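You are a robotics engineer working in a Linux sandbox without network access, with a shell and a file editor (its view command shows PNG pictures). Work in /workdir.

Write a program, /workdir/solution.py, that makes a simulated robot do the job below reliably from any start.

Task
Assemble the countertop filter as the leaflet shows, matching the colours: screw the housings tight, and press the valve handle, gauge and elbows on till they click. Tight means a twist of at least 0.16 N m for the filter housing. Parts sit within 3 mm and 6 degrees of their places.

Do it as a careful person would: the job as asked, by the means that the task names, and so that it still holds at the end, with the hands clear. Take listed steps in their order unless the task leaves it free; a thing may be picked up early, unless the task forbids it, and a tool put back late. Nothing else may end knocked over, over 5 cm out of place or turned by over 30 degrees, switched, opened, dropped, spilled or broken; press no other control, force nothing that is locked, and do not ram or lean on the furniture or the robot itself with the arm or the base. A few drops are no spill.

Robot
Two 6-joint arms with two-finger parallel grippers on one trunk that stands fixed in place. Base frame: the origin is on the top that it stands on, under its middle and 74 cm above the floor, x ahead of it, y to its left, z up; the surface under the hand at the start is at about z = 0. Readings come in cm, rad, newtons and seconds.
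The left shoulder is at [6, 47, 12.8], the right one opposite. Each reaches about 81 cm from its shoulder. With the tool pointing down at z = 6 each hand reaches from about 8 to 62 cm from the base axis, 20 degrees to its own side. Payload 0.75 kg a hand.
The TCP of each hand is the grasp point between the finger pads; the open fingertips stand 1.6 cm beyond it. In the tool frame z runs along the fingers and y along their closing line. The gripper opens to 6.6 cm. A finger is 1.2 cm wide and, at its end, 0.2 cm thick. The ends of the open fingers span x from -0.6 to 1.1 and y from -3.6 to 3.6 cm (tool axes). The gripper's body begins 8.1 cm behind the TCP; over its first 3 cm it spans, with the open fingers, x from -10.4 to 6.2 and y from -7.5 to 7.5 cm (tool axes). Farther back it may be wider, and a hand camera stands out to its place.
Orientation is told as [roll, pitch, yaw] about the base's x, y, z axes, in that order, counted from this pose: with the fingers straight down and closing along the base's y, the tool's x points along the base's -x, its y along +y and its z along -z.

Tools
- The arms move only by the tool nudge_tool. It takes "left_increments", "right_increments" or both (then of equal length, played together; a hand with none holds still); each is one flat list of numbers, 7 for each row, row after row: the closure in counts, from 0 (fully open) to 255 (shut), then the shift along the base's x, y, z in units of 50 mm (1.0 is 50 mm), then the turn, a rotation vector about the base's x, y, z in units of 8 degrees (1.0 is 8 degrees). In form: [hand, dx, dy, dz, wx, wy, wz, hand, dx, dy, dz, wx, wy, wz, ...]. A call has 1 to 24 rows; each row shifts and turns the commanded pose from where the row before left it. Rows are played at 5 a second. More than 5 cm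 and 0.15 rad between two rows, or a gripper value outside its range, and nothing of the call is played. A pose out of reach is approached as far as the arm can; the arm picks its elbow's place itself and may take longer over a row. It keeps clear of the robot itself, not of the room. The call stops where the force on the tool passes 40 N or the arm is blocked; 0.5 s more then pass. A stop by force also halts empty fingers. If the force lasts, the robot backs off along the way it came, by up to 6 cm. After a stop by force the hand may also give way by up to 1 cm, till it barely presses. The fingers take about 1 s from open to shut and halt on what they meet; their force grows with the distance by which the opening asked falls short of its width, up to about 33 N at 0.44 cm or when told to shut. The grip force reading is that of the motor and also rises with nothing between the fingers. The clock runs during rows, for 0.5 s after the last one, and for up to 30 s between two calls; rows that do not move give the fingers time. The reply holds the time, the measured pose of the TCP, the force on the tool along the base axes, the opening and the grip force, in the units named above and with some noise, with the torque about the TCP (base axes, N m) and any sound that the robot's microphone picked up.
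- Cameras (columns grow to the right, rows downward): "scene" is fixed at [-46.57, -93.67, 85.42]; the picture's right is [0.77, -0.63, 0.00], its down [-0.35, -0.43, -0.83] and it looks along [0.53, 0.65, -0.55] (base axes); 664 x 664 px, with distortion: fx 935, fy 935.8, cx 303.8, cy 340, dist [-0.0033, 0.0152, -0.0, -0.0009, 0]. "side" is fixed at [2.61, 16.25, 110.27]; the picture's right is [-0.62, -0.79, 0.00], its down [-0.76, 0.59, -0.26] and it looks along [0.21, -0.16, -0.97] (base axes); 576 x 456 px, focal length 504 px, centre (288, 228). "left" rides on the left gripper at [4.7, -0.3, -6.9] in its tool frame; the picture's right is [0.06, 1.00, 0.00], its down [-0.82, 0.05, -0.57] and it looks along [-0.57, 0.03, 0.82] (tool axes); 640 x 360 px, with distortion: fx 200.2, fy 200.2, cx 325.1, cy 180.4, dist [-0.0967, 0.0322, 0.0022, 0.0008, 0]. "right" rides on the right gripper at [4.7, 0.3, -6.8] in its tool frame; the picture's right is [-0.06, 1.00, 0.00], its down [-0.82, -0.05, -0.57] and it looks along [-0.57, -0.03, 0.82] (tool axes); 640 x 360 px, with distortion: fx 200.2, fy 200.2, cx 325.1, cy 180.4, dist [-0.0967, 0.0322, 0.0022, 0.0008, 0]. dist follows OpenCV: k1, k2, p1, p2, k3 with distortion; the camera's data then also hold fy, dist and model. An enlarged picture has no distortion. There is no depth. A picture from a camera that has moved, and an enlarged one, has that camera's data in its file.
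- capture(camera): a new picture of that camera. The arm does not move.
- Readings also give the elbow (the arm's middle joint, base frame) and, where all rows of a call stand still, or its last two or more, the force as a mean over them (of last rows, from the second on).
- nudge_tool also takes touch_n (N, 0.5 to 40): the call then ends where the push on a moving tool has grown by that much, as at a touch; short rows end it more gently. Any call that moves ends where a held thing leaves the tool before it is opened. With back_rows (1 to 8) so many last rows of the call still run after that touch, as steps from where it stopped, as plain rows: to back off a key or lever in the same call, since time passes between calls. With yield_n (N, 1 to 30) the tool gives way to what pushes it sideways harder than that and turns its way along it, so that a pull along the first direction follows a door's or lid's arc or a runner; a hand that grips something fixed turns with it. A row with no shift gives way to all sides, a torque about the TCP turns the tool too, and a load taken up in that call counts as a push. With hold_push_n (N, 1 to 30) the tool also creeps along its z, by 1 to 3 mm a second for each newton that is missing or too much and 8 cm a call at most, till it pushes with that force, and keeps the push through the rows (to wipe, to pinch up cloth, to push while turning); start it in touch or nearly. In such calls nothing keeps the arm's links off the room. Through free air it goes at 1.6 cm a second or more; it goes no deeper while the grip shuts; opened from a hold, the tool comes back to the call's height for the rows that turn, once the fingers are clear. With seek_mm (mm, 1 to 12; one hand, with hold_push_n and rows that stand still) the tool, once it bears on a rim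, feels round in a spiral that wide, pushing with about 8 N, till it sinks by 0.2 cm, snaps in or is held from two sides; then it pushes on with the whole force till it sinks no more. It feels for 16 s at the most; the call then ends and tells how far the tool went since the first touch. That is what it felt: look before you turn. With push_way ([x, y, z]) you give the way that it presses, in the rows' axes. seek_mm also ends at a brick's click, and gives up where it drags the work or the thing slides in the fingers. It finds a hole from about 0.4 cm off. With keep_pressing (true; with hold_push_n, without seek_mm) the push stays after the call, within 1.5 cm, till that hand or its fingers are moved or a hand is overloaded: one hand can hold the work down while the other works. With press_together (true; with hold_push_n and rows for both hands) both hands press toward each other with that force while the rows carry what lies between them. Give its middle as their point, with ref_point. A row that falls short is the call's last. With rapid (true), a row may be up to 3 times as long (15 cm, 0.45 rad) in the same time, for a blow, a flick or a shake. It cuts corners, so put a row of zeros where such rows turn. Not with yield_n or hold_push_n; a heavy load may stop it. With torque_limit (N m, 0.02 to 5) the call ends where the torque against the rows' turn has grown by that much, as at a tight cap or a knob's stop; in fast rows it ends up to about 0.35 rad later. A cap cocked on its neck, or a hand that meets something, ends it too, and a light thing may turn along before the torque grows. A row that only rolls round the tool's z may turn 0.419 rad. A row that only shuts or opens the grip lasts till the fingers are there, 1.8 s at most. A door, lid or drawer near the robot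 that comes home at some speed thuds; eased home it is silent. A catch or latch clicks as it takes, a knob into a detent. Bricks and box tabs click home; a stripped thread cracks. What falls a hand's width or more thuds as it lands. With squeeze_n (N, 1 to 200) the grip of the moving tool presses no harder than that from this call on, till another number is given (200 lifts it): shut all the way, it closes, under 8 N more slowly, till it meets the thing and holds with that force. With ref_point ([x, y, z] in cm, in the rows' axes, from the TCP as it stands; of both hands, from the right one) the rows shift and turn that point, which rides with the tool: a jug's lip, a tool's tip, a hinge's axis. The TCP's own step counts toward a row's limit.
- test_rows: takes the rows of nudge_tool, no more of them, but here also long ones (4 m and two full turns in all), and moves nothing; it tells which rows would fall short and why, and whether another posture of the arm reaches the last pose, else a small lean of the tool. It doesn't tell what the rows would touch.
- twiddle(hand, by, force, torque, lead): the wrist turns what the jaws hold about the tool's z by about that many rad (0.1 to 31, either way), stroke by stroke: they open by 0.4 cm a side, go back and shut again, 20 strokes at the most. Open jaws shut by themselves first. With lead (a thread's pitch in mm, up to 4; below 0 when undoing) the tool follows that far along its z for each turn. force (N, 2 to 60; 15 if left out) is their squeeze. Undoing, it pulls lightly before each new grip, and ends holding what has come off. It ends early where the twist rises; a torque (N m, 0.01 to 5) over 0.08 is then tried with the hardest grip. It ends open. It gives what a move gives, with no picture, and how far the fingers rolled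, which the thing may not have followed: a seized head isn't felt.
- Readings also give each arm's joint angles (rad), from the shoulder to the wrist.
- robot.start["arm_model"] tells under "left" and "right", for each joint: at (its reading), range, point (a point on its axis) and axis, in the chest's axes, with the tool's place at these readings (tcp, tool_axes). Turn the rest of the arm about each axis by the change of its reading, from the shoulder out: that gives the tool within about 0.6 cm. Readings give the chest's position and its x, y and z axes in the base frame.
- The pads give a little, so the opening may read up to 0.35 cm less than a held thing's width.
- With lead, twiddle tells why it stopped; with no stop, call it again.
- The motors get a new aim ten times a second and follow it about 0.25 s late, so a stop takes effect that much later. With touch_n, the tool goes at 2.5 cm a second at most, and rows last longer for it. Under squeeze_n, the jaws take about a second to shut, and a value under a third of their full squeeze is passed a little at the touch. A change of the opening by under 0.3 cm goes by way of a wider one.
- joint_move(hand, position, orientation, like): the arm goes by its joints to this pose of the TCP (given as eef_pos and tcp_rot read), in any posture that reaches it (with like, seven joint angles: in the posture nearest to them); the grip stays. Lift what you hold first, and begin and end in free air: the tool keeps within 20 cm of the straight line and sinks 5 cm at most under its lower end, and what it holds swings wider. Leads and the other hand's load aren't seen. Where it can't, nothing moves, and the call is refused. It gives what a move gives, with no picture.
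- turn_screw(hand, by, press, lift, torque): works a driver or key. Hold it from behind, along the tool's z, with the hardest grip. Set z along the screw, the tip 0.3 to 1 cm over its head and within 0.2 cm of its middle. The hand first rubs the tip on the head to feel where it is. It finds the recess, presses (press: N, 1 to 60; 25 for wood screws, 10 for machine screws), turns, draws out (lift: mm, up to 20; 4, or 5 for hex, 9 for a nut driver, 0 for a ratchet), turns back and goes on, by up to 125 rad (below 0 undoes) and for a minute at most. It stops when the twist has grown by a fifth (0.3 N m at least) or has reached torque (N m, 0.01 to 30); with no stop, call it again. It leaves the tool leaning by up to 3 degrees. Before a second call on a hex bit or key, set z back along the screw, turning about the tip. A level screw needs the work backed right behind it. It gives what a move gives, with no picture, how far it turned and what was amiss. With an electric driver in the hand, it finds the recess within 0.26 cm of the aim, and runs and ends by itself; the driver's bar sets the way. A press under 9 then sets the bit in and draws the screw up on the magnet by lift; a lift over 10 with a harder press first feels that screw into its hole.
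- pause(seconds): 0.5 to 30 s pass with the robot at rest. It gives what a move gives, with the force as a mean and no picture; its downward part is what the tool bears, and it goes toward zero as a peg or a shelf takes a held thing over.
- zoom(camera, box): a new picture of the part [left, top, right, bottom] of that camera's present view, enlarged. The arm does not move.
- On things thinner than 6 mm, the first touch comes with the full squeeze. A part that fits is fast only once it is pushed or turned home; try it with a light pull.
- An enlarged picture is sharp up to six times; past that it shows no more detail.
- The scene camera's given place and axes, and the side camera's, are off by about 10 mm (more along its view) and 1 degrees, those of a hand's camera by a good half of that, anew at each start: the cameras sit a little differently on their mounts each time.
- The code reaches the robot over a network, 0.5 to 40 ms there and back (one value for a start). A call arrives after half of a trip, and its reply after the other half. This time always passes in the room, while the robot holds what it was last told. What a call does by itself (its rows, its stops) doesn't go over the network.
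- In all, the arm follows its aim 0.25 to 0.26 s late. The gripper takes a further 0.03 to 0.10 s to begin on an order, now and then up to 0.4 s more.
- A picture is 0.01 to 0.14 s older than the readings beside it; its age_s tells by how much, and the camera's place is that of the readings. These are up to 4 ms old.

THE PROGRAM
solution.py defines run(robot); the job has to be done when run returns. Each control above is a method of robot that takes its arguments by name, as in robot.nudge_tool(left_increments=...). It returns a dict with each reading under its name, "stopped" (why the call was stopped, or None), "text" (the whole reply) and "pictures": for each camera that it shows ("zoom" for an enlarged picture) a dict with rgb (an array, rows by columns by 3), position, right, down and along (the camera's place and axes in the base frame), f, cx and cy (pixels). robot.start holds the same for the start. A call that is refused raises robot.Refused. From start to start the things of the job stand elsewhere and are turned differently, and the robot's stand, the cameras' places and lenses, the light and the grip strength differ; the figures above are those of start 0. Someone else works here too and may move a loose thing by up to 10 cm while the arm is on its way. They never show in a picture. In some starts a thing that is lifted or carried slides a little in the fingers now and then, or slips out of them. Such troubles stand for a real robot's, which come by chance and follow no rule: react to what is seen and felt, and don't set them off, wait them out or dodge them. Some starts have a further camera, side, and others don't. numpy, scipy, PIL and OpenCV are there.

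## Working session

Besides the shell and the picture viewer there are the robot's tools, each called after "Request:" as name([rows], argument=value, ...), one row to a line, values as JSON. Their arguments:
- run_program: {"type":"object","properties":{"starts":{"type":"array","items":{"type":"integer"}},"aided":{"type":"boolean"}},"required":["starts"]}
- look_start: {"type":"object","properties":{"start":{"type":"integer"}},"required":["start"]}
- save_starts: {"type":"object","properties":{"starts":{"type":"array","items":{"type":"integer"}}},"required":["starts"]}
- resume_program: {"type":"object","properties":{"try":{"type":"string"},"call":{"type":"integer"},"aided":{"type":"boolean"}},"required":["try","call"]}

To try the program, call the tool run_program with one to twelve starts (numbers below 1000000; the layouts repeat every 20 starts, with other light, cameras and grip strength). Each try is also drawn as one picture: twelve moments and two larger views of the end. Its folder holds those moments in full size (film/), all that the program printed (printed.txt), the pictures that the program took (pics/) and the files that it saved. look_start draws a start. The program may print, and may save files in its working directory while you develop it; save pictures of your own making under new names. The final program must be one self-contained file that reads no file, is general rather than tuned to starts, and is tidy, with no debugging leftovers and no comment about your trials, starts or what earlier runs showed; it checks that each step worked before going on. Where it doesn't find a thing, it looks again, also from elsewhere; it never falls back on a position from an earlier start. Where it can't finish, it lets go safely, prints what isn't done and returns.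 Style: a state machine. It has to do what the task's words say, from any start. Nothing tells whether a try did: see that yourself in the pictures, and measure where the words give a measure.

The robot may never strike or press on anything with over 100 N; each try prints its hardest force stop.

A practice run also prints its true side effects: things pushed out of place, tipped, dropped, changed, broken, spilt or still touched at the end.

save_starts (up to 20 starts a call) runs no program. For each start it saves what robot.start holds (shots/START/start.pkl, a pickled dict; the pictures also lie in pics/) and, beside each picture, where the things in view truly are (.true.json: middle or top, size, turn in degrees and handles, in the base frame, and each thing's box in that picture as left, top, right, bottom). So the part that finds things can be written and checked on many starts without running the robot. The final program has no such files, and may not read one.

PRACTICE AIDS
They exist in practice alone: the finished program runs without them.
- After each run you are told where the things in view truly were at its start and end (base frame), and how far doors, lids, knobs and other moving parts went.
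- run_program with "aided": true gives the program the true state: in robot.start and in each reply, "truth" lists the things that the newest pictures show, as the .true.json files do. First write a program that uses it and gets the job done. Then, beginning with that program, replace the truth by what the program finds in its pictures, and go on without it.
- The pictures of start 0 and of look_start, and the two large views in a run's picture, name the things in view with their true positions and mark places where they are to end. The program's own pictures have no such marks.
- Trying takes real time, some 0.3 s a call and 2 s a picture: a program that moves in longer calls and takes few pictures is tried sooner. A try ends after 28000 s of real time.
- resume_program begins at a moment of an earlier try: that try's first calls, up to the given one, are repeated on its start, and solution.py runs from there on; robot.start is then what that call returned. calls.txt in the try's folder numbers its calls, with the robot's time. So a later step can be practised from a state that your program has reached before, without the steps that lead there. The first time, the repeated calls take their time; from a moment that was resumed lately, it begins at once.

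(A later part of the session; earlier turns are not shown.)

```bash
cd /workdir && cat src/30_vision.py
```

```text
# ---------------------------------------------------------------------------
# Vision: shapes are fitted to the borders of their paint
# ---------------------------------------------------------------------------

class Picture:
    def __init__(self, data):
        self.rgb = cv2.GaussianBlur(np.float32(data["rgb"]), (0, 0), 0.7)
        self.logs = np.log(self.rgb + 8)
        self.size = np.array(self.rgb.shape[1::-1])
        self.focal = np.array([data["f"], data.get("fy", data["f"])])
        self.centre = np.array([data["cx"], data["cy"]])
        self.distortion = np.array(data.get("dist", np.zeros(5)), float)
        self.pose = shift(data["position"])
        self.pose[:3, :3] = Rotation.from_matrix(np.array([data["right"], data["down"], data["along"]]).T).as_matrix()

    def remove_cast(self, cast):
        self.logs -= np.float32(cast)
        self.rgb = np.exp(self.logs) - 8

    def project(self, points):
        """Pixels of points in the camera's frame."""
        x, y = np.moveaxis(np.clip(points[..., :2] / np.maximum(points[..., 2:], 0.1), -4, 4), -1, 0)
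        k1, k2, p1, p2, k3 = self.distortion
        r = x * x + y * y
        gain = 1 + r * (k1 + r * (k2 + r * k3))
        return self.centre + self.focal * np.stack([x * gain + 2 * p1 * x * y + p2 * (r + 2 * x * x),
                                                    y * gain + 2 * p2 * x * y + p1 * (r + 2 * y * y)], -1)

    def rays(self, pixels):
        """Lines of sight in the camera's frame."""
        flat = (np.reshape(pixels, (-1, 1, 2)) - self.centre) / self.focal
        flat = cv2.undistortPointsIter(flat, np.eye(3), self.distortion, None, None, (cv2.TERM_CRITERIA_COUNT, 30, 0))
        return np.c_[flat[:, 0], np.ones(len(flat))]

    def shows(self, pixels, margin=3):
        return ((pixels > margin) & (pixels < self.size - 1 - margin)).all(-1)

    def values(self, image, points):
        """What an image of this picture's size holds where points of the camera's frame show."""
        columns, rows = np.clip(np.rint(self.project(points)), 0, self.size - 1).astype(int).T
        return image[rows, columns]

    def find_border(self, pixels, normals, paint, reach):
        """How far out along each normal the paint ends, and where such an end was found."""
        offsets = np.arange(-np.ceil(reach) - 3, np.ceil(reach) + 3.1, 0.5)
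        where = np.float32(pixels[:, None] + offsets[:, None] * normals[:, None])
        colours = np.maximum(cv2.remap(self.rgb, where, None, cv2.INTER_CUBIC, borderMode=cv2.BORDER_REPLICATE), 0)
        logs = np.log(colours + 8)
        slope = norm(colours[:, 5:-3] - colours[:, 3:-5])
        before, here, after = slope[:, :-2], slope[:, 1:-1], slope[:, 2:]
        inside, outside, offsets = logs[:, :-10], logs[:, 10:], offsets[5:-5]
        contrast = paint.contrast(inside, outside)
        steep = 5 * here > norm(colours[:, :-10] - colours[:, 10:])
        valid = (here >= before) & (here > after) & steep & (contrast > 1) & paint.covers(inside)
        merit = np.where(valid, np.sqrt(np.clip(contrast, 0, 4) * here) * np.exp(-(offsets / reach) ** 2), 0)
        best = np.arange(len(pixels)), merit.argmax(1)
        bend = np.minimum(before[best] - 2 * here[best] + after[best], -1e-6)
        return offsets[best[1]] + np.clip(0.25 * (before[best] - after[best]) / bend, -0.5, 0.5), valid[best]


def border_samples(picture, shape, pose, blockers):
    """For each border: points of it that show, with their pixels and outward normals."""
    bodies = [*((solid, pose) for solid in shape.solids if solid.paint is not GLASS), *blockers]
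    middles = np.reshape([apply(place, solid.middle) for solid, place in bodies], (-1, 3))
    grazing = np.square(middles).sum(1) - np.square([solid.radius for solid, _ in bodies])
    for border in shape.borders:
        starts, ends = border.outline(pose)
        if not len(starts):
            continue
        lengths = norm(unit(apply(pose, ends)) - unit(apply(pose, starts))) * picture.focal[0] + 1e-9
        total = np.r_[0, np.cumsum(lengths)]
        along = np.arange(0, total[-1], np.clip(total[-1] / 150, 1.5, 6))
        piece = np.searchsorted(total, along, "right") - 1
        directions = (ends - starts)[piece]
        points = starts[piece] + directions * ((along - total[piece]) / lengths[piece])[:, None]
        seen = apply(pose, points)
        keep = np.flatnonzero(picture.shows(picture.project(seen)) & (seen[:, 2] > 1))
        for solid, place in itertools.compress(bodies, (np.square(unit(seen[keep]) @ middles.T) > grazing).any(0)):
            alike = solid.paint is border.paint
            if solid is not border or place is not pose:
                keep = keep[~solid.hides(place, seen[keep], 0.03 * alike if place is pose else 0.08, 9.0 if alike else 0.995)]
        if len(keep):
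            pixels = picture.project(seen[keep])
            tangents = unit(picture.project(apply(pose, points[keep] + 1e-3 * unit(directions[keep]))) - pixels)
            yield border, points[keep], pixels, np.c_[-tangents[:, 1], tangents[:, 0]]


@dataclass
class Fit:
    """A pose, with the amount of border that should show at it and the amount that does."""
    pose: np.ndarray
    shown: float = 0.0
    expected: float = 0.0
    covariance: np.ndarray = field(default_factory=lambda: np.eye(6))

    @property
    def share(self):
        return self.shown / (self.expected + 4)

    @property
    def merit(self):
        return self.shown - 0.45 * self.expected

    def doubt(self, point):
        """The standard error across z of a point of the shape."""
        rates = np.c_[np.cross(point, [X, Y]), [X, Y]]
        return np.sqrt(np.trace(rates @ self.covariance @ rates.T))


def best_of(fits):
    return max(fits, key=lambda fit: fit.merit + 20 * fit.share, default=Fit(np.eye(4)))


def sweep(picture, shape, pose, offsets, gap, blockers=()):
    """Find the best shift of a pose, comparing colours `gap` to either side of the borders."""
    shown, expected = np.zeros(len(offsets)), 0.0
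    for border, points, _, normals in border_samples(picture, shape, pose, blockers):
        stride = 1 + len(points) // 50
        seen, normals = apply(pose, points[::stride]), normals[::stride]
        pixels = picture.project(np.float32(seen + offsets[:, None]))
        normals = normals * np.maximum(1.5, gap * picture.focal[0] / seen[:, 2:])
        inside, outside = (cv2.remap(picture.logs, np.float32(pixels + way * normals), None, cv2.INTER_LINEAR) for way in (-1, 1))
        evidence = np.clip(border.paint.contrast(inside, outside) / 2, 0, 1) * border.paint.covers(inside)
        shown += border.weight * stride * (evidence * picture.shows(pixels + normals, 0)).sum(1)
        expected += border.weight * stride * len(seen)
    return Fit(shift(offsets[shown.argmax()]) @ pose, shown.max(), expected)


def match_borders(picture, shape, pose, blockers, reach):
    """For each border point that is found: the point, the plane of sight through it, its weight and its spread."""
    found, expected = [np.empty((0, 8))], 0.0
    for border, points, pixels, normals in border_samples(picture, shape, pose, blockers):
        scale = picture.focal[0] / np.median(apply(pose, points)[:, 2])
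        span = np.clip(reach * scale, max(2, 0.05 * scale), 60)
        offsets, valid = picture.find_border(pixels, normals, border.paint, span)
        expected += border.weight * len(points)
        if valid.any():
            pixels, normals = (pixels + offsets[:, None] * normals)[valid], normals[valid]
            rays = picture.rays(pixels)
            planes = np.cross(rays, picture.rays(pixels + np.c_[normals[:, 1], -normals[:, 0]]))
            planes /= (planes * picture.rays(pixels + normals)).sum(1)[:, None]
            found.append(np.c_[points[valid], planes, np.tile([border.weight, span / 3], (len(rays), 1))])
    return np.vstack(found), expected


def fit_shape(picture, shape, guess, prior, blockers=(), reach=0.5, slack=(0.1, 0.1, 0.1, 2, 2, 2)):
    """Refine a shape's pose in the camera's frame.

    `reach` is how far off the guess may look, `slack` how far the pose may turn about and
    shift along the shape's own axes from `prior`.
    """
    pose, stiffness = guess, 1 / np.square(slack)
    for narrowing in (1, 0.7, 0.45, 0.25, 0.12, 0, 0):
        found, expected = match_borders(picture, shape, pose, blockers, narrowing * reach)
        if len(found) < 10:
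            return Fit(guess, 0.0, expected)
        points, planes, trust, spread = found[:, :3], found[:, 3:6], found[:, 6], found[:, 7]
        for _ in range(4):
            seen = apply(pose, points)
            errors = (planes * seen).sum(1) / seen[:, 2]
            rates = planes @ pose[:3, :3] / seen[:, 2:]
            rates = np.c_[np.cross(points, rates), rates]
            weights = trust / (1 + (errors / spread) ** 2) ** 2 / (2 * spread) ** 2
            drift = inverse(prior) @ pose
            covariance = np.linalg.inv(rates.T @ (rates * weights[:, None]) + np.diag(stiffness))
            step = -covariance @ (rates.T @ (weights * errors) + stiffness * np.r_[rotation_vector(drift), drift[:3, 3]])
            pose = pose @ shift(step[3:]) @ turn(step[:3])
    return Fit(pose, trust[abs(errors) < 1.8 * spread].sum(), expected, covariance)
```

```bash
cd /workdir && cat src/40_kinematics.py src/50_arm.py src/60_room.py
```

```text
# ---------------------------------------------------------------------------
# Kinematics
# ---------------------------------------------------------------------------

POINT_DOWN = turn(Y * np.pi)
FLANGE = turn(Y * np.pi / 2)
MOVING_JOINTS = [0, 1, 3, 4, 5, 6]


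class Linkage:
    """Waist, shoulder, elbow and a wrist whose three axes meet; the left arm mirrors the right."""

    def __init__(self, model, chest):
        points, at = np.array(model["point"]), model["at"]
        side = model["axis"][0][2]
        self.signs = np.array([side, 1, 1, side, 1, side])
        self.limits = np.array(model["range"])[MOVING_JOINTS]
        self.shoulder = points[1] + chest
        self.upper, self.fore, self.tool = norm(np.diff([points[1], points[3], points[5], model["tcp"]], axis=0))
        upper, heading = points[3] - points[1], side * at[0]
        self.crook = np.arctan2(upper[0] * np.cos(heading) + upper[1] * np.sin(heading), upper[2]) - at[1]

    def pose(self, joints):
        waist, shoulder, elbow, roll, pitch, spin = joints
        return (upright(self.shoulder, waist) @ turn(Y * (shoulder + self.crook)) @ shift(Z * self.upper)
                @ turn(Y * (elbow - self.crook - np.pi / 2)) @ shift(X * self.fore)
                @ turn(X * roll) @ turn(Y * pitch) @ turn(X * spin) @ shift(X * self.tool) @ FLANGE)

    def levers(self, joints):
        """How far out the wrist is from the shoulder and from the elbow, in arm segments."""
        fore = np.sin(joints[1] + joints[2])
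        return np.array([0, np.sin(joints[1] + self.crook) + fore, fore, 0, 0, 0])

    def stretch(self, pose):
        """How much farther the wrist could go from the shoulder."""
        return self.upper + self.fore - norm(apply(pose, -Z * self.tool) - self.shoulder)

    def joints(self, pose):
        wrist = apply(pose, -Z * self.tool) - self.shoulder
        span = min(norm(wrist), self.upper + self.fore - 1e-6)
        waist = np.arctan2(wrist[1], wrist[0])
        bend = np.arccos((span ** 2 - self.upper ** 2 - self.fore ** 2) / (2 * self.upper * self.fore))
        lean = np.arctan2(norm(wrist[:2]), wrist[2]) - np.arctan2(self.fore * np.sin(bend), self.upper + self.fore * np.cos(bend))
        rest = inverse(turn(Z * waist) @ turn(Y * (lean + bend - np.pi / 2))) @ pose @ inverse(FLANGE)
        return np.array([waist, lean - self.crook, bend + self.crook, np.arctan2(rest[1, 0], -rest[2, 0]),
                         np.arccos(np.clip(rest[0, 0], -1, 1)), np.arctan2(rest[0, 1], rest[0, 2])])


# ---------------------------------------------------------------------------
# One arm with its gripper and camera
# ---------------------------------------------------------------------------

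FULL_WIDTH = 6.6
PAD = np.array([0.15, 0, 1.3])
JOINT_SPRINGS = np.array([43, 200, 190, 50, 37, 15])
JOINT_FRICTION = np.array([6, 1, 1, 2.5, 1.5, 6]) / 1000
ERROR_SPREAD = np.r_[[0.03] * 6, 0.01, 0.01, [0.008] * 3, [0.12] * 3]
ROOM_FRONT, ROOM_LEFT = 66.0, 61.0


class Setback(Exception):
    """A step didn't work."""


class Halted(Setback):
    """A move ended early."""


def tool_pose(pad, yaw, lean=0.0):
    """The pose with the pads at a point; a lean above zero swings the fingers away from the camera's side."""
    return upright(pad, yaw) @ turn(-Y * lean) @ POINT_DOWN @ shift(-PAD)


class Arm:
    """Poses are true ones: `errors` holds the joints' offsets, their sag and the tool's offset from the readings."""

    def __init__(self, robot, side):
        self.robot, self.side = robot, side
        self.linkage = Linkage(robot.start["arm_model"][side], np.array(robot.start["chest position"]))
        self.errors, self.cast = np.zeros(len(ERROR_SPREAD)), np.zeros(3)
        self.closure, self.heard = 0.0, ""
        self.take_readings(robot.start)
        self.aim, self.trim, self.adrift = self.joints, np.zeros(6), True
        self.lens = Picture(robot.start["pictures"][side])
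        self.mount = self.given_mount = inverse(self.lens.pose) @ self.linkage.pose(self.joints)

    def take_readings(self, reply):
        self.width = float(reply[f"{self.side}_width"])
        self.force, self.torque = np.array(reply[f"{self.side}_ft_force"]), np.array(reply[f"{self.side}_wrist_torque"])
        attitude = turn(Rotation.from_euler("xyz", reply[f"{self.side}_tcp_rot"]).as_rotvec())
        self.joints = self.linkage.joints(shift(reply[f"{self.side}_eef_pos"]) @ attitude @ POINT_DOWN)
        self.heard += str(reply.get("heard", ""))

    def drift(self, joints, errors):
        return errors[:6] + self.linkage.levers(joints) * [0, *errors[6:8], 0, 0, 0]

    def pose_at(self, joints, errors=None):
        errors = self.errors if errors is None else errors
        return self.linkage.pose(joints + self.drift(joints, errors)) @ shift(errors[11:]) @ turn(errors[8:11])

    def joints_for(self, pose):
        joints = self.linkage.joints(pose @ turn(-self.errors[8:11]) @ shift(-self.errors[11:]))
        return joints - self.drift(joints - self.drift(joints, self.errors), self.errors)

    @property
    def pose(self):
        return self.pose_at(self.joints)

    @property
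    def camera(self):
        return self.pose @ inverse(self.mount)

    @property
    def twist(self):
        return abs(self.torque @ self.pose[:3, 2])

    def sag(self, joints):
        return 0.012 * self.linkage.levers(joints)

    def reaches(self, pose, spare=0.5):
        """Whether the joints have room to spare at a pose, with the back of the upper arm off the wall."""
        if self.linkage.stretch(pose) < spare:
            return False
        joints = self.joints_for(pose)
        margins = np.array([0.3, 0.04, 0.05, 0.8, 0.06, 0.2])
        back = self.linkage.shoulder[1] + self.linkage.upper * np.sin(joints[1]) * np.sin(joints[0])
        return bool((joints > self.linkage.limits[:, 0] + margins).all() and (joints < self.linkage.limits[:, 1] - margins).all()
                    and joints[4] > 0.3 and back < ROOM_LEFT - 2.5)

    def eased(self, pose, pivot=PAD, spare=0.5):
        """The pose, leant about a point of the tool as little as brings it within reach, or None."""
        across = unit(np.cross(Z, pose[:3, 3] - self.linkage.shoulder))
        for lean in sorted(np.arange(-30, 31) * 1.5 * DEG, key=abs):
            leant = turn_about(apply(pose, pivot), across * lean) @ pose
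            if self.reaches(leant, spare):
                return leant
        return None

    def station(self, radius, heading, height, lean=0.0):
        """A pose that faces away from the shoulder; the heading counts toward the other arm."""
        heading *= -np.sign(self.linkage.shoulder[1])
        place = self.linkage.shoulder[:2] + radius * np.array([np.cos(heading), np.sin(heading)])
        return tool_pose([*place, height], heading, lean)

    def reset(self, pose):
        """Go to a pose by the joints, after which the aim is known exactly."""
        aim = self.joints_for(pose)
        aim -= self.sag(aim)
        pose, like = self.linkage.pose(aim), np.insert(aim * self.linkage.signs, 2, 0)
        angles = Rotation.from_matrix((pose @ inverse(POINT_DOWN))[:3, :3]).as_euler("xyz")
        self.take_readings(self.robot.joint_move(hand=self.side, position=pose[:3, 3].tolist(),
                                                 orientation=angles.tolist(), like=like.tolist()))
        self.aim, self.adrift = aim, False

    def play(self, aims, **options):
        """Send aims as rows. The robot rounds each shift to 0.01 cm, so the places are rounded first."""
        for first in range(0, len(aims), 24):
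            batch, rows = aims[first:first + 24], []
            for before, after in itertools.pairwise(map(self.linkage.pose, [self.aim, *batch])):
                rows += [self.closure, *(after.round(2) - before.round(2))[:3, 3] / 5,
                         *rotation_vector(after @ inverse(before)) / (8 * DEG)]
            reply = self.robot.nudge_tool(**{f"{self.side}_increments": [float(value) for value in rows]}, **options)
            self.take_readings(reply)
            self.aim = batch[-1]
            if reply["stopped"] or "out of reach" in reply["text"]:
                self.aim, self.adrift = self.joints - self.sag(self.joints), True
                raise Halted(reply["stopped"] or "a pose was out of reach")

    def follow(self, way, step, push=0.0, **options):
        """Pass through closely spaced joint angles, by `step` cm a row at most, and slowly near both ends.

        The aims run ahead of the joints by as much as weight and friction hold them back, and by a push downward.
        """
        aims, drag = [self.aim], np.zeros(6)
        for before, joints in itertools.pairwise([self.joints, *way]):
            drag, sag = np.clip(drag + (joints - before) / 0.002, -1, 1), self.sag(joints)
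            aims.append(joints - sag + drag * (JOINT_FRICTION + 0.55 * abs(sag)) + self.trim + self.yielding(joints, push))
        pairs = list(itertools.pairwise(map(self.linkage.pose, aims)))
        lengths = np.array([norm((after - before)[:3, 3]) for before, after in pairs])
        angles = np.array([norm(rotation_vector(after @ inverse(before))) for before, after in pairs])
        covered = np.cumsum(lengths) - lengths / 2
        steps = np.minimum(step, 0.7 + 0.5 * np.minimum(covered, lengths.sum() - covered))
        rows = np.r_[0, np.cumsum(np.maximum(lengths / steps, angles / 0.13) + 1e-6)]
        times = np.linspace(0, rows[-1], int(np.ceil(rows[-1])) + 1)[1:]
        self.play([*np.array([np.interp(times, rows, values) for values in np.transpose(aims)]).T, aims[-1]], **options)

    def move(self, goal, push=0.0):
        """Move straight to a pose, and learn from how far the joints that moved end from it."""
        start, before = self.pose, self.joints
        way = [self.joints_for(blend(start, goal, share)) for share in np.linspace(0, 1, 13)[1:]]
        self.follow(way, 0.6, push)
        if not push:
            self.trim = np.clip(self.trim + 0.5 * (way[-1] - self.joints) * (abs(way[-1] - before) > 0.003), -0.008, 0.008)

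    def steer(self, goal, point, push=0.0):
        """Move toward a pose so that a point of the tool gets where the pose has it.

        Small sideways errors are left to the wrist, whose joints stick the least.
        """
        pose, target = self.pose, apply(goal, point)
        twist = rotation_vector(goal @ inverse(pose))
        if norm((target - apply(pose, point))[:2]) < 0.4 and norm(twist[:2]) < 1.5 * DEG:
            pose = turn_about(apply(pose, point), Z * twist[2]) @ pose
            wrist, here = apply(pose, -Z * self.linkage.tool), apply(pose, point)
            goal = turn_about(wrist, np.cross(Z, target - here) / (here - wrist)[2]) @ pose
            goal = shift(target - apply(goal, point)) @ goal
        self.move(goal, push)

    def yielding(self, joints, force):
        """How far the joints give way under a push of the tool straight down."""
        if not force:
            return 0.0
        heights = [apply(self.linkage.pose(joints + change), PAD)[2] for change in 1e-4 * np.eye(7, 6)]
        return -force * (np.array(heights[:6]) - heights[6]) / 1e-2 / JOINT_SPRINGS

    def set_opening(self, width):
        """The opening that the next move brings about."""
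        self.closure = np.clip(255 * (1 - width / FULL_WIDTH), 0, 255)

    def grip(self, width, squeeze=200):
        self.set_opening(width)
        self.play([self.aim] * 3, squeeze_n=squeeze)

    def look(self, points=None):
        """A view from the hand's camera: all of it, or an enlargement of some points in the room."""
        if points is None:
            picture = Picture(self.robot.capture(camera=self.side)["pictures"][self.side])
        else:
            pixels, size = self.lens.project(apply(inverse(self.camera), points)), self.lens.size
            half = size * np.clip(((np.ptp(pixels, axis=0) + 24) / size).max(), 1 / 6, 0.9) / 2
            middle = np.clip((pixels.min(0) + pixels.max(0)) / 2, half, size - half)
            corners = [int(value) for value in (*(middle - half), *(middle + half))]
            picture = Picture(self.robot.zoom(camera=self.side, box=corners)["pictures"]["zoom"])
        picture.remove_cast(self.cast)
        self.joints = self.linkage.joints(picture.pose @ self.given_mount)
        return View(self, picture, self.joints, round(self.width, 1))


@dataclass(eq=False)
class View:
    """A picture with the arm's state. Its methods take and give poses in the room."""
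    arm: Arm
    picture: Picture
    joints: np.ndarray
    width: float

    @property
    def camera(self):
        return self.arm.pose_at(self.joints) @ inverse(self.arm.mount)

    def blockers(self, things):
        to_camera = inverse(self.camera)
        return ([(solid, self.arm.mount) for solid in finger_shape(self.width).solids]
                + [(solid, to_camera @ pose) for solid, pose in things])

    def fit(self, shape, guess, things=(), prior=None, **options):
        camera = self.camera
        prior = inverse(camera) @ (guess if prior is None else prior)
        fit = fit_shape(self.picture, shape, inverse(camera) @ guess, prior, self.blockers(things), **options)
        return replace(fit, pose=camera @ fit.pose)

    def sweep(self, shape, pose, offsets, gap, things=()):
        camera = self.camera
        fit = sweep(self.picture, shape, inverse(camera) @ pose, offsets @ camera[:3, :3], gap, self.blockers(things))
        return replace(fit, pose=camera @ fit.pose)

    def values(self, image, points):
        return self.picture.values(image, apply(inverse(self.camera), points))

    def shows(self, points, things=()):
        """Which of the points are in plain view."""
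        seen = apply(inverse(self.camera), points)
        plain = self.picture.shows(self.picture.project(seen)) & (seen[:, 2] > 3)
        lines = unit(seen)
        for solid, place in self.blockers(things):
            middle = apply(place, solid.middle)
            near = plain & (np.square(lines @ middle) > middle @ middle - solid.radius ** 2)
            plain[near] = ~solid.hides(place, seen[near], 0.1)
        return plain

    def overlooks(self, points):
        """Whether the camera looks down on points steeply enough."""
        camera = self.camera[:3, 3]
        return norm(points[..., :2] - camera[:2]) < 1.1 * camera[2] + 4


# ---------------------------------------------------------------------------
# What stands where, and ways through it
# ---------------------------------------------------------------------------

TRUNK = [Solid(lathe([(5.3, 0), (5.3, 6), (3.5, 12)], count=17)),
         Solid(np.vstack([circle(3.5, 8, count=13), circle(3.5, 70, (-14, 0), count=13)]))]
ARM_BASE = [Solid(lathe([(9.3, 0), (9.3, 13), (6.5, 17)], count=17)), Solid(lathe([(11.5, 0), (11.5, 1.5)], count=17))]
HAND = Solid(hand_points(FULL_WIDTH))
LEAFLET_BODY = Solid(LEAFLET.points, WHITE)


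class Room:
    def __init__(self, arms, jobs):
        self.arms, self.jobs = arms, jobs
        self.parts = [Part(job.kind) for job in jobs]
        self.foot = self.leaflet = None
        self.spots = []

    def put_foot(self, pose):
        self.foot = upright([*pose[:2, 3], PLATE_TOP], yaw_of(pose))

    def fixtures(self):
        things = [(solid, np.eye(4)) for solid in TRUNK]
        things += [(solid, shift([*arm.linkage.shoulder[:2], 0])) for arm in self.arms for solid in ARM_BASE]
        return things + ([] if self.leaflet is None else [(LEAFLET_BODY, self.leaflet)])

    def frame(self):
        return [] if self.foot is None else [(solid, self.foot) for solid in (PLATE, *FOOT.solids)]

    def placed(self, without=None):
        """The kinds and poses of the parts that lie about or are on the foot."""
        return ([(part.kind, part.pose) for part in self.parts if part is not without and not part.lost]
                + [(job.kind, self.foot @ job.seat(job.kind.home)) for job in self.jobs if job.done])

    def screens(self, without=None):
        return self.fixtures() + [(solid, pose) for kind, pose in self.placed(without) for solid in kind.screens]

    def obstacles(self, arm, part=None, at=None):
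        """All that an arm's hand must keep off, but for a part and for what bears that part at a pose."""
        things = self.frame() + [(kind.hull, pose) for kind, pose in self.placed(part)]
        if at is not None and part.kind.bottom(at) > PLATE_TOP - 1:
            things = [(solid, pose) for solid, pose in things
                      if solid is not PLATE and norm((apply(pose, solid.middle) - at[:3, 3])[:2]) > 1.2]
        return Obstacles(things + self.fixtures() + [(HAND, parking(other)) for other in self.arms if other is not arm])


class Obstacles:
    def __init__(self, things):
        self.things = [(solid, inverse(pose)) for solid, pose in things]
        corners = [apply(pose, solid.points) for solid, pose in things]
        self.low, self.high = np.array([points.min(0) for points in corners]), np.array([points.max(0) for points in corners])

    def clearance(self, points, enough=3.0):
        low, high = points.min(0), points.max(0)
        gap = min(enough, ROOM_FRONT - high[0], ROOM_LEFT - high[1])
        for index in np.flatnonzero(((self.low < high + enough) & (self.high > low - enough)).all(1)):
            solid, to_solid = self.things[index]
            gap = min(gap, solid.gap(apply(to_solid, points)).min())
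        return gap


def parking(arm):
    return arm.station(30, 5 * DEG, 27)


def lookouts(room, place):
    """Arms and poses from which to look for a thing: close together about a place, and farther apart away from it."""
    options, chosen = [], []
    for arm in room.arms:
        obstacles = room.obstacles(arm)
        for radius, heading in itertools.product(range(18, 52, 3), range(-40, 125, 6)):
            pose = arm.eased(arm.station(radius, heading * DEG, 19, (radius - 44) * 0.8 * DEG))
            if pose is not None and obstacles.clearance(apply(pose, HAND.points)) > 2.5:
                options.append((norm((apply(pose, Z * 19) - place)[:2]), arm, pose))
    for distance, arm, pose in sorted(options, key=lambda option: option[0]):
        if all(norm(apply(pose - other, Z * 19)) > min(7 + 0.4 * distance, 20) for _, other in chosen):
            chosen.append((arm, pose))
    return chosen


def ascent(arm, pose, height, pivot):
    """The joints on the way straight up from a pose to a height, leaning where the reach asks for it."""
    rises = np.linspace(0, max(height - pose[2, 3], 0), 12)
    poses = [pose, *(arm.eased(shift(Z * rise) @ pose, pivot, 0.4 + 0.05 * rise) for rise in rises[1:])]
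    return None if poses[-1] is None else [arm.joints_for(each) for each in poses if each is not None]


def lift(arm, height):
    way = ascent(arm, arm.pose, height, PAD)
    if way is None:
        raise Setback("the hand can't rise")
    arm.follow(way, 2.0)
    if arm.adrift:
        arm.reset(arm.pose_at(way[-1]))


def travel(arm, goal, obstacles, load=None, lowest=4.0):
    """Go up, across and down to a pose. `load` holds the points of a held part, in the tool's frame."""
    points = hand_points(FULL_WIDTH) if load is None else np.vstack([hand_points(round(arm.width, 1)), load])
    pivot = PAD if load is None else load[apply(goal, load)[:, 2].argmin()]
    hang = max(pose[2, 3] - apply(pose, points)[:, 2].min() for pose in (arm.pose, goal))
    best_gap, best = -np.inf, None
    for height in np.arange(lowest + hang, 38, 2.5):
        up, down = ascent(arm, arm.pose, height, pivot), ascent(arm, goal, height, pivot)
        if up is None or down is None:
            continue
        across = np.linspace(up[-1], down[-1], 8 + int(30 * abs(up[-1] - down[-1]).max()))
        swept = [apply(arm.pose_at(joints), points) for joints in across]
        gap = min(min(obstacles.clearance(each), each[:, 2].min() - lowest + 3) for each in swept)
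        if gap > best_gap + 0.1:
            best_gap, best = gap, np.array([*up, *across, *down[::-1]])
        if gap > 2.2:
            break
    if best_gap < 0.3:
        raise Setback("there is no clear way")
    arm.trim = np.zeros(6)
    arm.follow(best, 3.5)
```

```bash
cd /workdir && cat src/70_search.py src/80_plan.py
```

```text
# ---------------------------------------------------------------------------
# Finding things
# ---------------------------------------------------------------------------

TABLE_X, TABLE_Y = (0, 66), (-64, 60)


def grid(reach, step, heights=(0,)):
    steps = np.arange(-reach, reach + 1e-6, step)
    return box(steps, steps, heights)


def table_points(step):
    return np.stack(np.meshgrid(np.arange(*TABLE_X, step), np.arange(*TABLE_Y, step), [0.0], indexing="ij"), -1).reshape(-1, 3)


def find_mount(arm, views):
    """How the camera sits on the hand, from the fingertips in its pictures."""
    shape, fits = finger_shape(views[0].width), []
    for view in views:
        guess = sweep(view.picture, shape, arm.given_mount, grid(1.8, 0.2, np.arange(-2.4, 2.5, 0.3)), 0.12).pose
        fits.append(fit_shape(view.picture, shape, guess, guess, reach=0.3, slack=(0.008, 0.008, 0.008, 1, 1, 1)))
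    fits = [fit for fit in fits if fit.share > 0.6]
    if not fits:
        raise Setback(f"the {arm.side} camera doesn't show its fingers")
    return min(fits, key=lambda fit: sum(norm((fit.pose - other.pose)[:3, 3]) for other in fits)).pose


def blobs(view, paint, height):
    """Where the patches of a paint lie, if they are at a given height."""
    _, _, stats, middles = cv2.connectedComponentsWithStats(np.uint8(paint.covers(view.picture.logs, strict=True)))
    largest = [index for index in 1 + np.argsort(-stats[1:, cv2.CC_STAT_AREA])[:12] if stats[index, cv2.CC_STAT_AREA] > 12]
    if not largest:
        return []
    camera = view.camera
    rays = view.picture.rays(middles[largest]) @ camera[:3, :3].T
    return [camera[:3, 3] + ray * (height - camera[2, 3]) / ray[2] for ray in rays if ray[2] < -0.3]


def find_foot(views):
    """Try each pair of coloured patches that are as far apart as two of the foot's marks."""
    marks = {RED: STUBS["red"], BLUE: STUBS["blue"], YELLOW: STUBS["valve"], ORANGE: SOCKETS["ceramic"]}
    fits = []
    for view in views:
        found, rough = {paint: blobs(view, paint, PLATE_TOP + 0.4) for paint in marks}, []
        for one, other in itertools.combinations(marks, 2):
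            span = complex(*marks[other]) - complex(*marks[one])
            for here, there in itertools.product(found[one], found[other]):
                ratio = complex(*(there - here)[:2]) / span
                if abs(abs(ratio) - 1) < 0.12:
                    middle = np.r_[np.add(marks[one], marks[other]) / 2, 0.4]
                    guess = upright((here + there) / 2, np.angle(ratio)) @ shift(-middle)
                    rough.append(view.sweep(FOOT, guess, grid(0.4, 0.4), 0.4))
        if rough:
            fits.append(view.fit(FOOT, best_of(rough).pose, reach=1.0))
    fit = best_of(fits)
    if fit.share < 0.4 or fit.shown < 100:
        raise Setback("the foot doesn't show")
    return fit.pose


def track_foot(view, guess, things=(), slack=(0.1, 0.1, 0.1, 2, 2, 2)):
    """Fit the foot to a view, from a guess that may be a few cm off."""
    fits = [view.fit(FOOT, guess, things, slack=slack)]
    if fits[0].share < 0.7:
        rough = best_of(view.sweep(FOOT, guess @ turn(Z * yaw * DEG), grid(3.6, 0.3), 0.3, things) for yaw in (0, -4, 4))
        for start in (guess, rough.pose):
            fits.append(view.fit(FOOT, view.fit(FOOT, start, things, reach=1.4, slack=slack).pose, things, start, slack=slack))
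    return best_of(fits)


def calibrate(arms, sightings):
    """Set the arms' errors so that all their sightings of the foot agree on one level pose, and return that."""
    floor = np.diag(np.square([0.003] * 3 + [0.08] * 3))
    notes = [(view, inverse(view.arm.pose_at(view.joints)) @ fit.pose, np.linalg.inv(np.linalg.cholesky(fit.covariance + floor)))
             for view, fit in sightings]

    def unpack(values):
        return upright([*values[:2], PLATE_TOP], values[2]), dict(zip(arms, values[3:].reshape(len(arms), -1)))

    def misfits(values):
        foot, errors = unpack(values)
        gaps = [inverse(view.arm.pose_at(view.joints, errors[view.arm]) @ seen) @ foot for view, seen, _ in notes]
        return np.concatenate([weights @ np.r_[rotation_vector(gap), gap[:3, 3]] for gap, (_, _, weights) in zip(gaps, notes)]
                              + [each / ERROR_SPREAD for each in errors.values()])

    guess = best_of(fit for _, fit in sightings).pose
    start = np.concatenate([guess[:2, 3], [yaw_of(guess)], *(arm.errors for arm in arms)])
    foot, errors = unpack(least_squares(misfits, start, loss="soft_l1", f_scale=2, x_scale="jac", max_nfev=40).x)
    for arm in arms:
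        arm.errors = errors[arm]
    return foot


def find_cast(sightings):
    """How the colour of the foot's plate differs in some views from the one that the paints are meant for."""
    spots, logs = box(np.arange(-14, 15), (-6, -2.6, -1, 6.3), [0]), []
    for view, fit in sightings:
        points = apply(fit.pose, spots)
        logs += list(view.values(view.picture.logs, points[view.shows(points)]))
    return np.median([each - each[1] for each in logs], 0) - [0.02, 0, -0.07]


def find_leaflet(views):
    middle = np.array([52.0, -8.0, 0.0])
    rough = best_of(view.sweep(LEAFLET, upright(middle + place, yaw * DEG), grid(5, 0.7), 0.6)
                    for view in views for place in box((-4, 4), (-9, 0, 9), [0]) for yaw in (-4, 0, 4))
    fit = best_of(view.fit(LEAFLET, rough.pose, reach=1.5, slack=(0.005, 0.005, 0.1, 2, 2, 0.2)) for view in views)
    if fit.share < 0.3:
        raise Setback("the leaflet doesn't show")
    return fit.pose


def attitudes(kind, tumbled, step):
    """The ways in which a part can be turned as it rests: upright, or tumbled."""
    if tumbled:
        return [turn(Z * yaw) @ turn(tumble) for tumble in kind.tumbles for yaw in np.arange(0, 2 * np.pi, step)]
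    return [turn(Z * yaw) for yaw in np.arange(0, kind.period or step, step)]


def resting_slack(pose, shifts):
    """The slack of a resting part: it turns freely about the vertical, and tips but little."""
    return np.r_[np.where(abs(pose[2, :3]) > 0.7, 0.3, 0.03), np.where(abs(pose[2, :3]) > 0.7, 0.35, shifts)]


def distinct(kind, fits, count, apart=0.8):
    """The best fits that don't overlap."""
    chosen = []
    while fits and len(chosen) < count:
        chosen.append(best_of(fits))
        taken = apply(chosen[-1].pose, kind.hull.middle)
        fits = [fit for fit in fits if norm(apply(fit.pose, kind.hull.middle) - taken) > apart * kind.hull.radius]
    return chosen


def propose(view, kind, tumbled, places, things, apart=0.4):
    """A few poses at which a view may show a part that rests on one of some closely spaced places."""
    places, rough = places[view.overlooks(places)], []
    mask = cv2.dilate(np.uint8(kind.paint.covers(view.picture.logs, strict=True)), np.ones((3, 3))) > 0
    for attitude in attitudes(kind, tumbled, (15 if kind.hull.radius > 4 else 60 if kind.sketch else 30) * DEG):
        rest = kind.resting(attitude)
        mark = apply(rest, kind.mark)
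        marked = places[view.values(mask, places + mark)]
        marked = marked[view.shows(marked + mark, things)]
        tiles = (marked // 10) @ [100, 1, 0]
        for tile in np.unique(tiles):
            middle = marked[tiles == tile].mean(0)
            rough.append(view.sweep(kind.from_afar(rest), shift(middle) @ rest, marked[tiles == tile] - middle, 0.2, things))
    return distinct(kind, [fit for fit in rough if fit.share > 0.3], 4, apart)


def pooled(pose, fits):
    """One verdict on a pose from its fits in several views; a view in which it may be hidden counts less."""
    weights = [0.1 + fit.share for fit in fits]
    return Fit(pose, np.dot(weights, [fit.shown for fit in fits]), np.dot(weights, [fit.expected for fit in fits]))


def find_parts(views, kind, tumbled, places, things, count):
    """Where the views show parts of a kind, the surest first."""
    for solid, pose in things:
        places = places[solid.gap(apply(inverse(pose), places + Z)) > 0.5]
    rough, fine = [], []
    for proposal in (fit.pose for view in views for fit in propose(view, kind, tumbled, places, things)):
        rough.append(pooled(proposal, [view.sweep(kind.from_afar(proposal), proposal, grid(0.4, 0.2), 0.2, things)
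                                       for view in views if view.overlooks(proposal[:3, 3])]))
    for proposal in (fit.pose for fit in distinct(kind, rough, count + 2, 0.4)):
        shape, near = kind.from_afar(proposal), [view for view in views if view.overlooks(proposal[:3, 3])]
        pose = best_of(view.fit(shape, proposal, things, reach=0.4, slack=resting_slack(proposal, 0.6)) for view in near).pose
        fine.append(pooled(pose, [view.fit(shape, pose, things, reach=0.3, slack=[0.02] * 3 + [0.25] * 3) for view in near]))
    return distinct(kind, fine, count)


def refit(view, kind, guess, things, slack):
    """Fit a part close by. While its borders don't show clearly, try again from guesses scattered about the best."""
    best, random = view.fit(kind.shape, guess, things, reach=0.25, slack=slack), np.random.default_rng(0)
    for _ in range(12):
        if best.share > kind.clear_share:
            break
        change = turn_about(kind.pinches[0].point, random.normal(0, 0.04, 3)) @ shift(random.normal(0, 0.25, 3))
        best = best_of([best, view.fit(kind.shape, best.pose @ change, things, guess, reach=0.35, slack=slack)])
    return best


def locate(view, kind, guess, things, reach, turned=False):
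    """Fit a resting part that is within `reach` of a guess, and maybe turned any way."""
    middle, period = apply(guess, kind.hull.middle), (kind.period if stands(guess) else 2 * np.pi)
    rough = [view.sweep(kind.shape, turn_about(middle, Z * yaw) @ guess, grid(reach, 0.15, (-0.5, 0, 0.5)), 0.12, things)
             for yaw in np.arange(0, turned * period + 1e-6, 15 * DEG)]
    rough = sorted(rough, key=lambda fit: -fit.merit)[:3]
    return best_of(refit(view, kind, fit.pose, things, resting_slack(fit.pose, 2.0)) for fit in rough)


def identify(arm, kind, guess, things):
    """Take a close look at a place where a part may rest in any way."""
    middle = apply(guess, kind.hull.middle)
    view = arm.look(middle + box(*[(-kind.hull.radius - 1, kind.hull.radius + 1)] * 2, (-2, 2)))
    places = grid(2.1, 0.3) + [*middle[:2], kind.bottom(guess)]
    fits = [fit for tumbled in (False, True) for fit in propose(view, kind, tumbled, places, things, 0)]
    return best_of(refit(view, kind, view.fit(kind.shape, fit.pose, things, slack=[0.2] * 3 + [0.6] * 3).pose, things,
                         resting_slack(fit.pose, 1.0)) for fit in fits)


def find_spots(views, things):
    """Places on the table about which the views show no edge."""
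    def near(flags):
        disc = cv2.getStructuringElement(cv2.MORPH_ELLIPSE, (17, 17))
        return cv2.filter2D(np.float32(flags).reshape(rows, -1), -1, disc).ravel()

    points = table_points(0.4)
    rows, votes = len(np.unique(points[:, 0])), np.zeros(len(points))
    for view in views:
        edges = norm(cv2.morphologyEx(view.picture.logs, cv2.MORPH_GRADIENT, np.ones((3, 3)))) > 0.25
        plain = view.overlooks(points)
        plain[plain] = view.shows(points[plain], things)
        votes += (near(~plain) < 0.5) * np.where(near(view.values(edges, points)) < 2.5, 1, -1.5)
    return points[(votes > 0) & (np.rint(points / 0.4) % 5 == 0).all(1)]


# ---------------------------------------------------------------------------
# Choosing arms and grips
# ---------------------------------------------------------------------------

LEANS = np.array([0, 5, -5, 10, -10, 17, -17, 24, -24, 31, -31, 38, -38, 45, -45, 52, -52]) * DEG
YAW_STEP = 15 * DEG
RELAY_EFFORT = 3.5


@dataclass(frozen=True, eq=False)
class Hold:
    """An arm's grip on a part, with the tool's pose in the part's frame."""
    arm: Arm
    pinch: Pinch
    tool: np.ndarray


@dataclass
class Stop:
    """A part's pose with a hold on it, and how awkward that is."""
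    effort: float
    hold: Hold
    pose: np.ndarray


@dataclass
class Leg:
    """One carry of a part, to its seat or to a spot from which it is taken anew."""
    effort: float
    start: Stop = None
    end: Stop = None
    to_seat: bool = False


def easiest(options):
    return min(options, key=lambda option: option.effort, default=Leg(np.inf))


def list_holds(arms, kind):
    return [Hold(arm, pinch, tool_pose(pinch.point, yaw, lean))
            for arm, pinch, lean in itertools.product(arms, kind.pinches, LEANS)
            for yaw in np.arange(0, (kind.period or YAW_STEP) - 1e-6, YAW_STEP)
            if pinch.line is None or abs(turn(Z * yaw)[:3, 1] @ pinch.line) > 0.999]


def effort_of(hold, pose, rise, obstacles):
    """How awkward it is to bring the hand down by `rise` to its hold on a part; infinite where it can't be done."""
    arm, tool = hold.arm, pose @ hold.tool
    raised = shift(Z * rise) @ tool
    if abs(tool[2, 1]) > 0.35 or tool[2, 2] > -0.55 or not (arm.reaches(raised, 0.8) and arm.reaches(tool, 0.8)):
        return np.inf
    hand = hand_points(hold.pinch.opening)
    points, floor = apply(tool, hand), PLATE_TOP * (pose[2, 3] > PLATE_TOP - 0.1)
    gap = min(obstacles.clearance(points), points[hand[:, 2] < -2, 2].min() - floor)
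    if gap < 0.35:
        return np.inf
    spin = abs(arm.joints_for(tool)[5])
    return (hold.pinch.effort + (np.arccos(-tool[2, 2] * 0.99999) / (20 * DEG)) ** 2 + 10 * abs(tool[2, 1]) + max(2 - gap, 0) ** 2
            + 0.15 * max(4 - arm.linkage.stretch(raised), 0) ** 2 + 0.05 * spin + 3 * max(spin - 2.6, 0))


def blindness(room, part, hold, seat):
    """An effort for how little of the foot the hand's camera sees as the part nears its seat."""
    arm, pose = hold.arm, shift(Z * 2.5) @ seat
    view = View(arm, arm.lens, arm.joints_for(pose @ hold.tool), hold.pinch.width)
    blockers = view.blockers(room.screens(part) + [(solid, pose) for solid in part.kind.screens])
    samples = border_samples(arm.lens, FOOT, inverse(view.camera) @ room.foot, blockers)
    return (220 / (1 + sum(border.weight * len(points) for border, points, _, _ in samples))) ** 2


def stops_at(kind, pose, rise, holds, obstacles, surcharge=None):
    """For each hold that will do at a pose, its easiest stop among the turns that leave the part the same."""
    def stop(hold, like):
        effort = effort_of(hold, like, rise, obstacles[hold.arm])
        return Stop(effort + surcharge(hold, like) if surcharge and effort < np.inf else effort, hold, like)

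    likes = [pose @ turn(Z * yaw) for yaw in np.arange(0, 2 * np.pi - 1e-6, kind.period or YAW_STEP)]
    stops = [easiest(stop(hold, like) for like in likes) for hold in holds]
    return {each.hold: each for each in sorted(stops, key=lambda each: each.effort) if each.effort < np.inf}


def join(starts, ends, to_seat):
    return easiest(Leg(stop.effort + ends[hold].effort, stop, ends[hold], to_seat) for hold, stop in starts.items() if hold in ends)


def handiest_spots(room, part, arms, count=5):
    obstacles = room.obstacles(arms[0], part)

    def drawback(spot):
        spans = np.array([norm((spot - arm.linkage.shoulder)[:2]) for arm in arms])
        return (np.square(np.maximum(abs(spans - 38) - 8, 0)).sum() / 50 + 0.01 * norm(spot - part.pose[:3, 3])
                + 0.1 * (8 - gaps[tuple(spot)]) ** 2)

    gaps = {tuple(spot): obstacles.clearance(spot[None] + 2 * Z, 8.0) for spot in room.spots}
    chosen = []
    for spot in sorted(room.spots, key=drawback):
        if gaps[tuple(spot)] > 4.2 and len(chosen) < count and all(norm(spot - other) > 3.5 for other in chosen):
            chosen.append(spot)
    return chosen


def plan_leg(room, job, part, held=None, regrip=False):
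    """The first leg of the easiest way to bring a part to a seat, from where it rests or from the hold it is in."""
    kind, seat = job.kind, room.foot @ job.seat(job.kind.home)
    holds, on_table = list_holds(room.arms, kind), {arm: room.obstacles(arm, part) for arm in room.arms}
    if held:
        picks, holds = {held: Stop(0.0, held, part.pose)}, holds + [held] * (not regrip)
    else:
        picks = stops_at(kind, part.pose, 3.0, holds, {arm: room.obstacles(arm, part, part.pose) for arm in room.arms})
    seats = stops_at(kind, seat, kind.gates[0].height - kind.home + 1.5, holds,
                     {arm: room.obstacles(arm, part, seat) for arm in room.arms}, partial(blindness, room, part))
    best = join(picks, seats, True)
    for giver, taker in itertools.product(room.arms, repeat=2):
        first, second = ([hold for hold in stops if hold.arm is arm][:12] for stops, arm in ((picks, giver), (seats, taker)))
        for spot in handiest_spots(room, part, (giver, taker)) if first and second else ():
            for attitude in attitudes(kind, False, 2 * YAW_STEP):
                if best.effort > picks[first[0]].effort + seats[second[0]].effort + RELAY_EFFORT + 0.5:
                    pose = kind.resting(attitude, spot)
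                    leg = join(picks, stops_at(kind, pose, 3.0, first, on_table), False)
                    rest = join(stops_at(kind, pose, 3.0, second, on_table), seats, True)
                    best = easiest([best, replace(leg, effort=leg.effort + rest.effort + RELAY_EFFORT)])
    if best.effort == np.inf and tilt_of(part.pose) > 120 * DEG:
        best = easiest(join(picks, stops_at(kind, kind.resting(turn(Z * yaw) @ turn(kind.tumbles[0]), spot), 3.0, picks, on_table), False)
                       for arm in room.arms for spot in handiest_spots(room, part, [arm], 2)
                       for yaw in np.arange(0, 2 * np.pi, 3 * YAW_STEP))
    return best


@dataclass
class Stroke:
    """A hold on a housing, and the yaws between which the hand can turn it."""
    effort: float
    hold: Hold
    start: float
    end: float


def plan_stroke(room, part, near):
    """The longest stroke, with little lean and, where it matters little, by the arm that is `near`."""
    strokes, yaws = [], np.arange(0, 4 * np.pi, YAW_STEP)
    for hold in list_holds(room.arms, HOUSING):
        lean, obstacles = np.pi - tilt_of(hold.tool), room.obstacles(hold.arm, part, part.pose)
        if lean > 25 * DEG:
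            continue
        free = [effort_of(hold, upright(part.pose[:3, 3], yaw), 1.5, obstacles) < 5 for yaw in yaws]
        for is_free, run in itertools.groupby(zip(free, yaws), key=lambda pair: pair[0]):
            run = [yaw for _, yaw in run]
            if is_free and len(run) > 2:
                strokes.append(Stroke(19 / (run[-1] - run[0]) + lean / (3 * DEG) + (hold.arm is not near), hold, run[-1], run[0]))
    if not strokes:
        raise Setback("no hand can turn the housing")
    return easiest(strokes)
```

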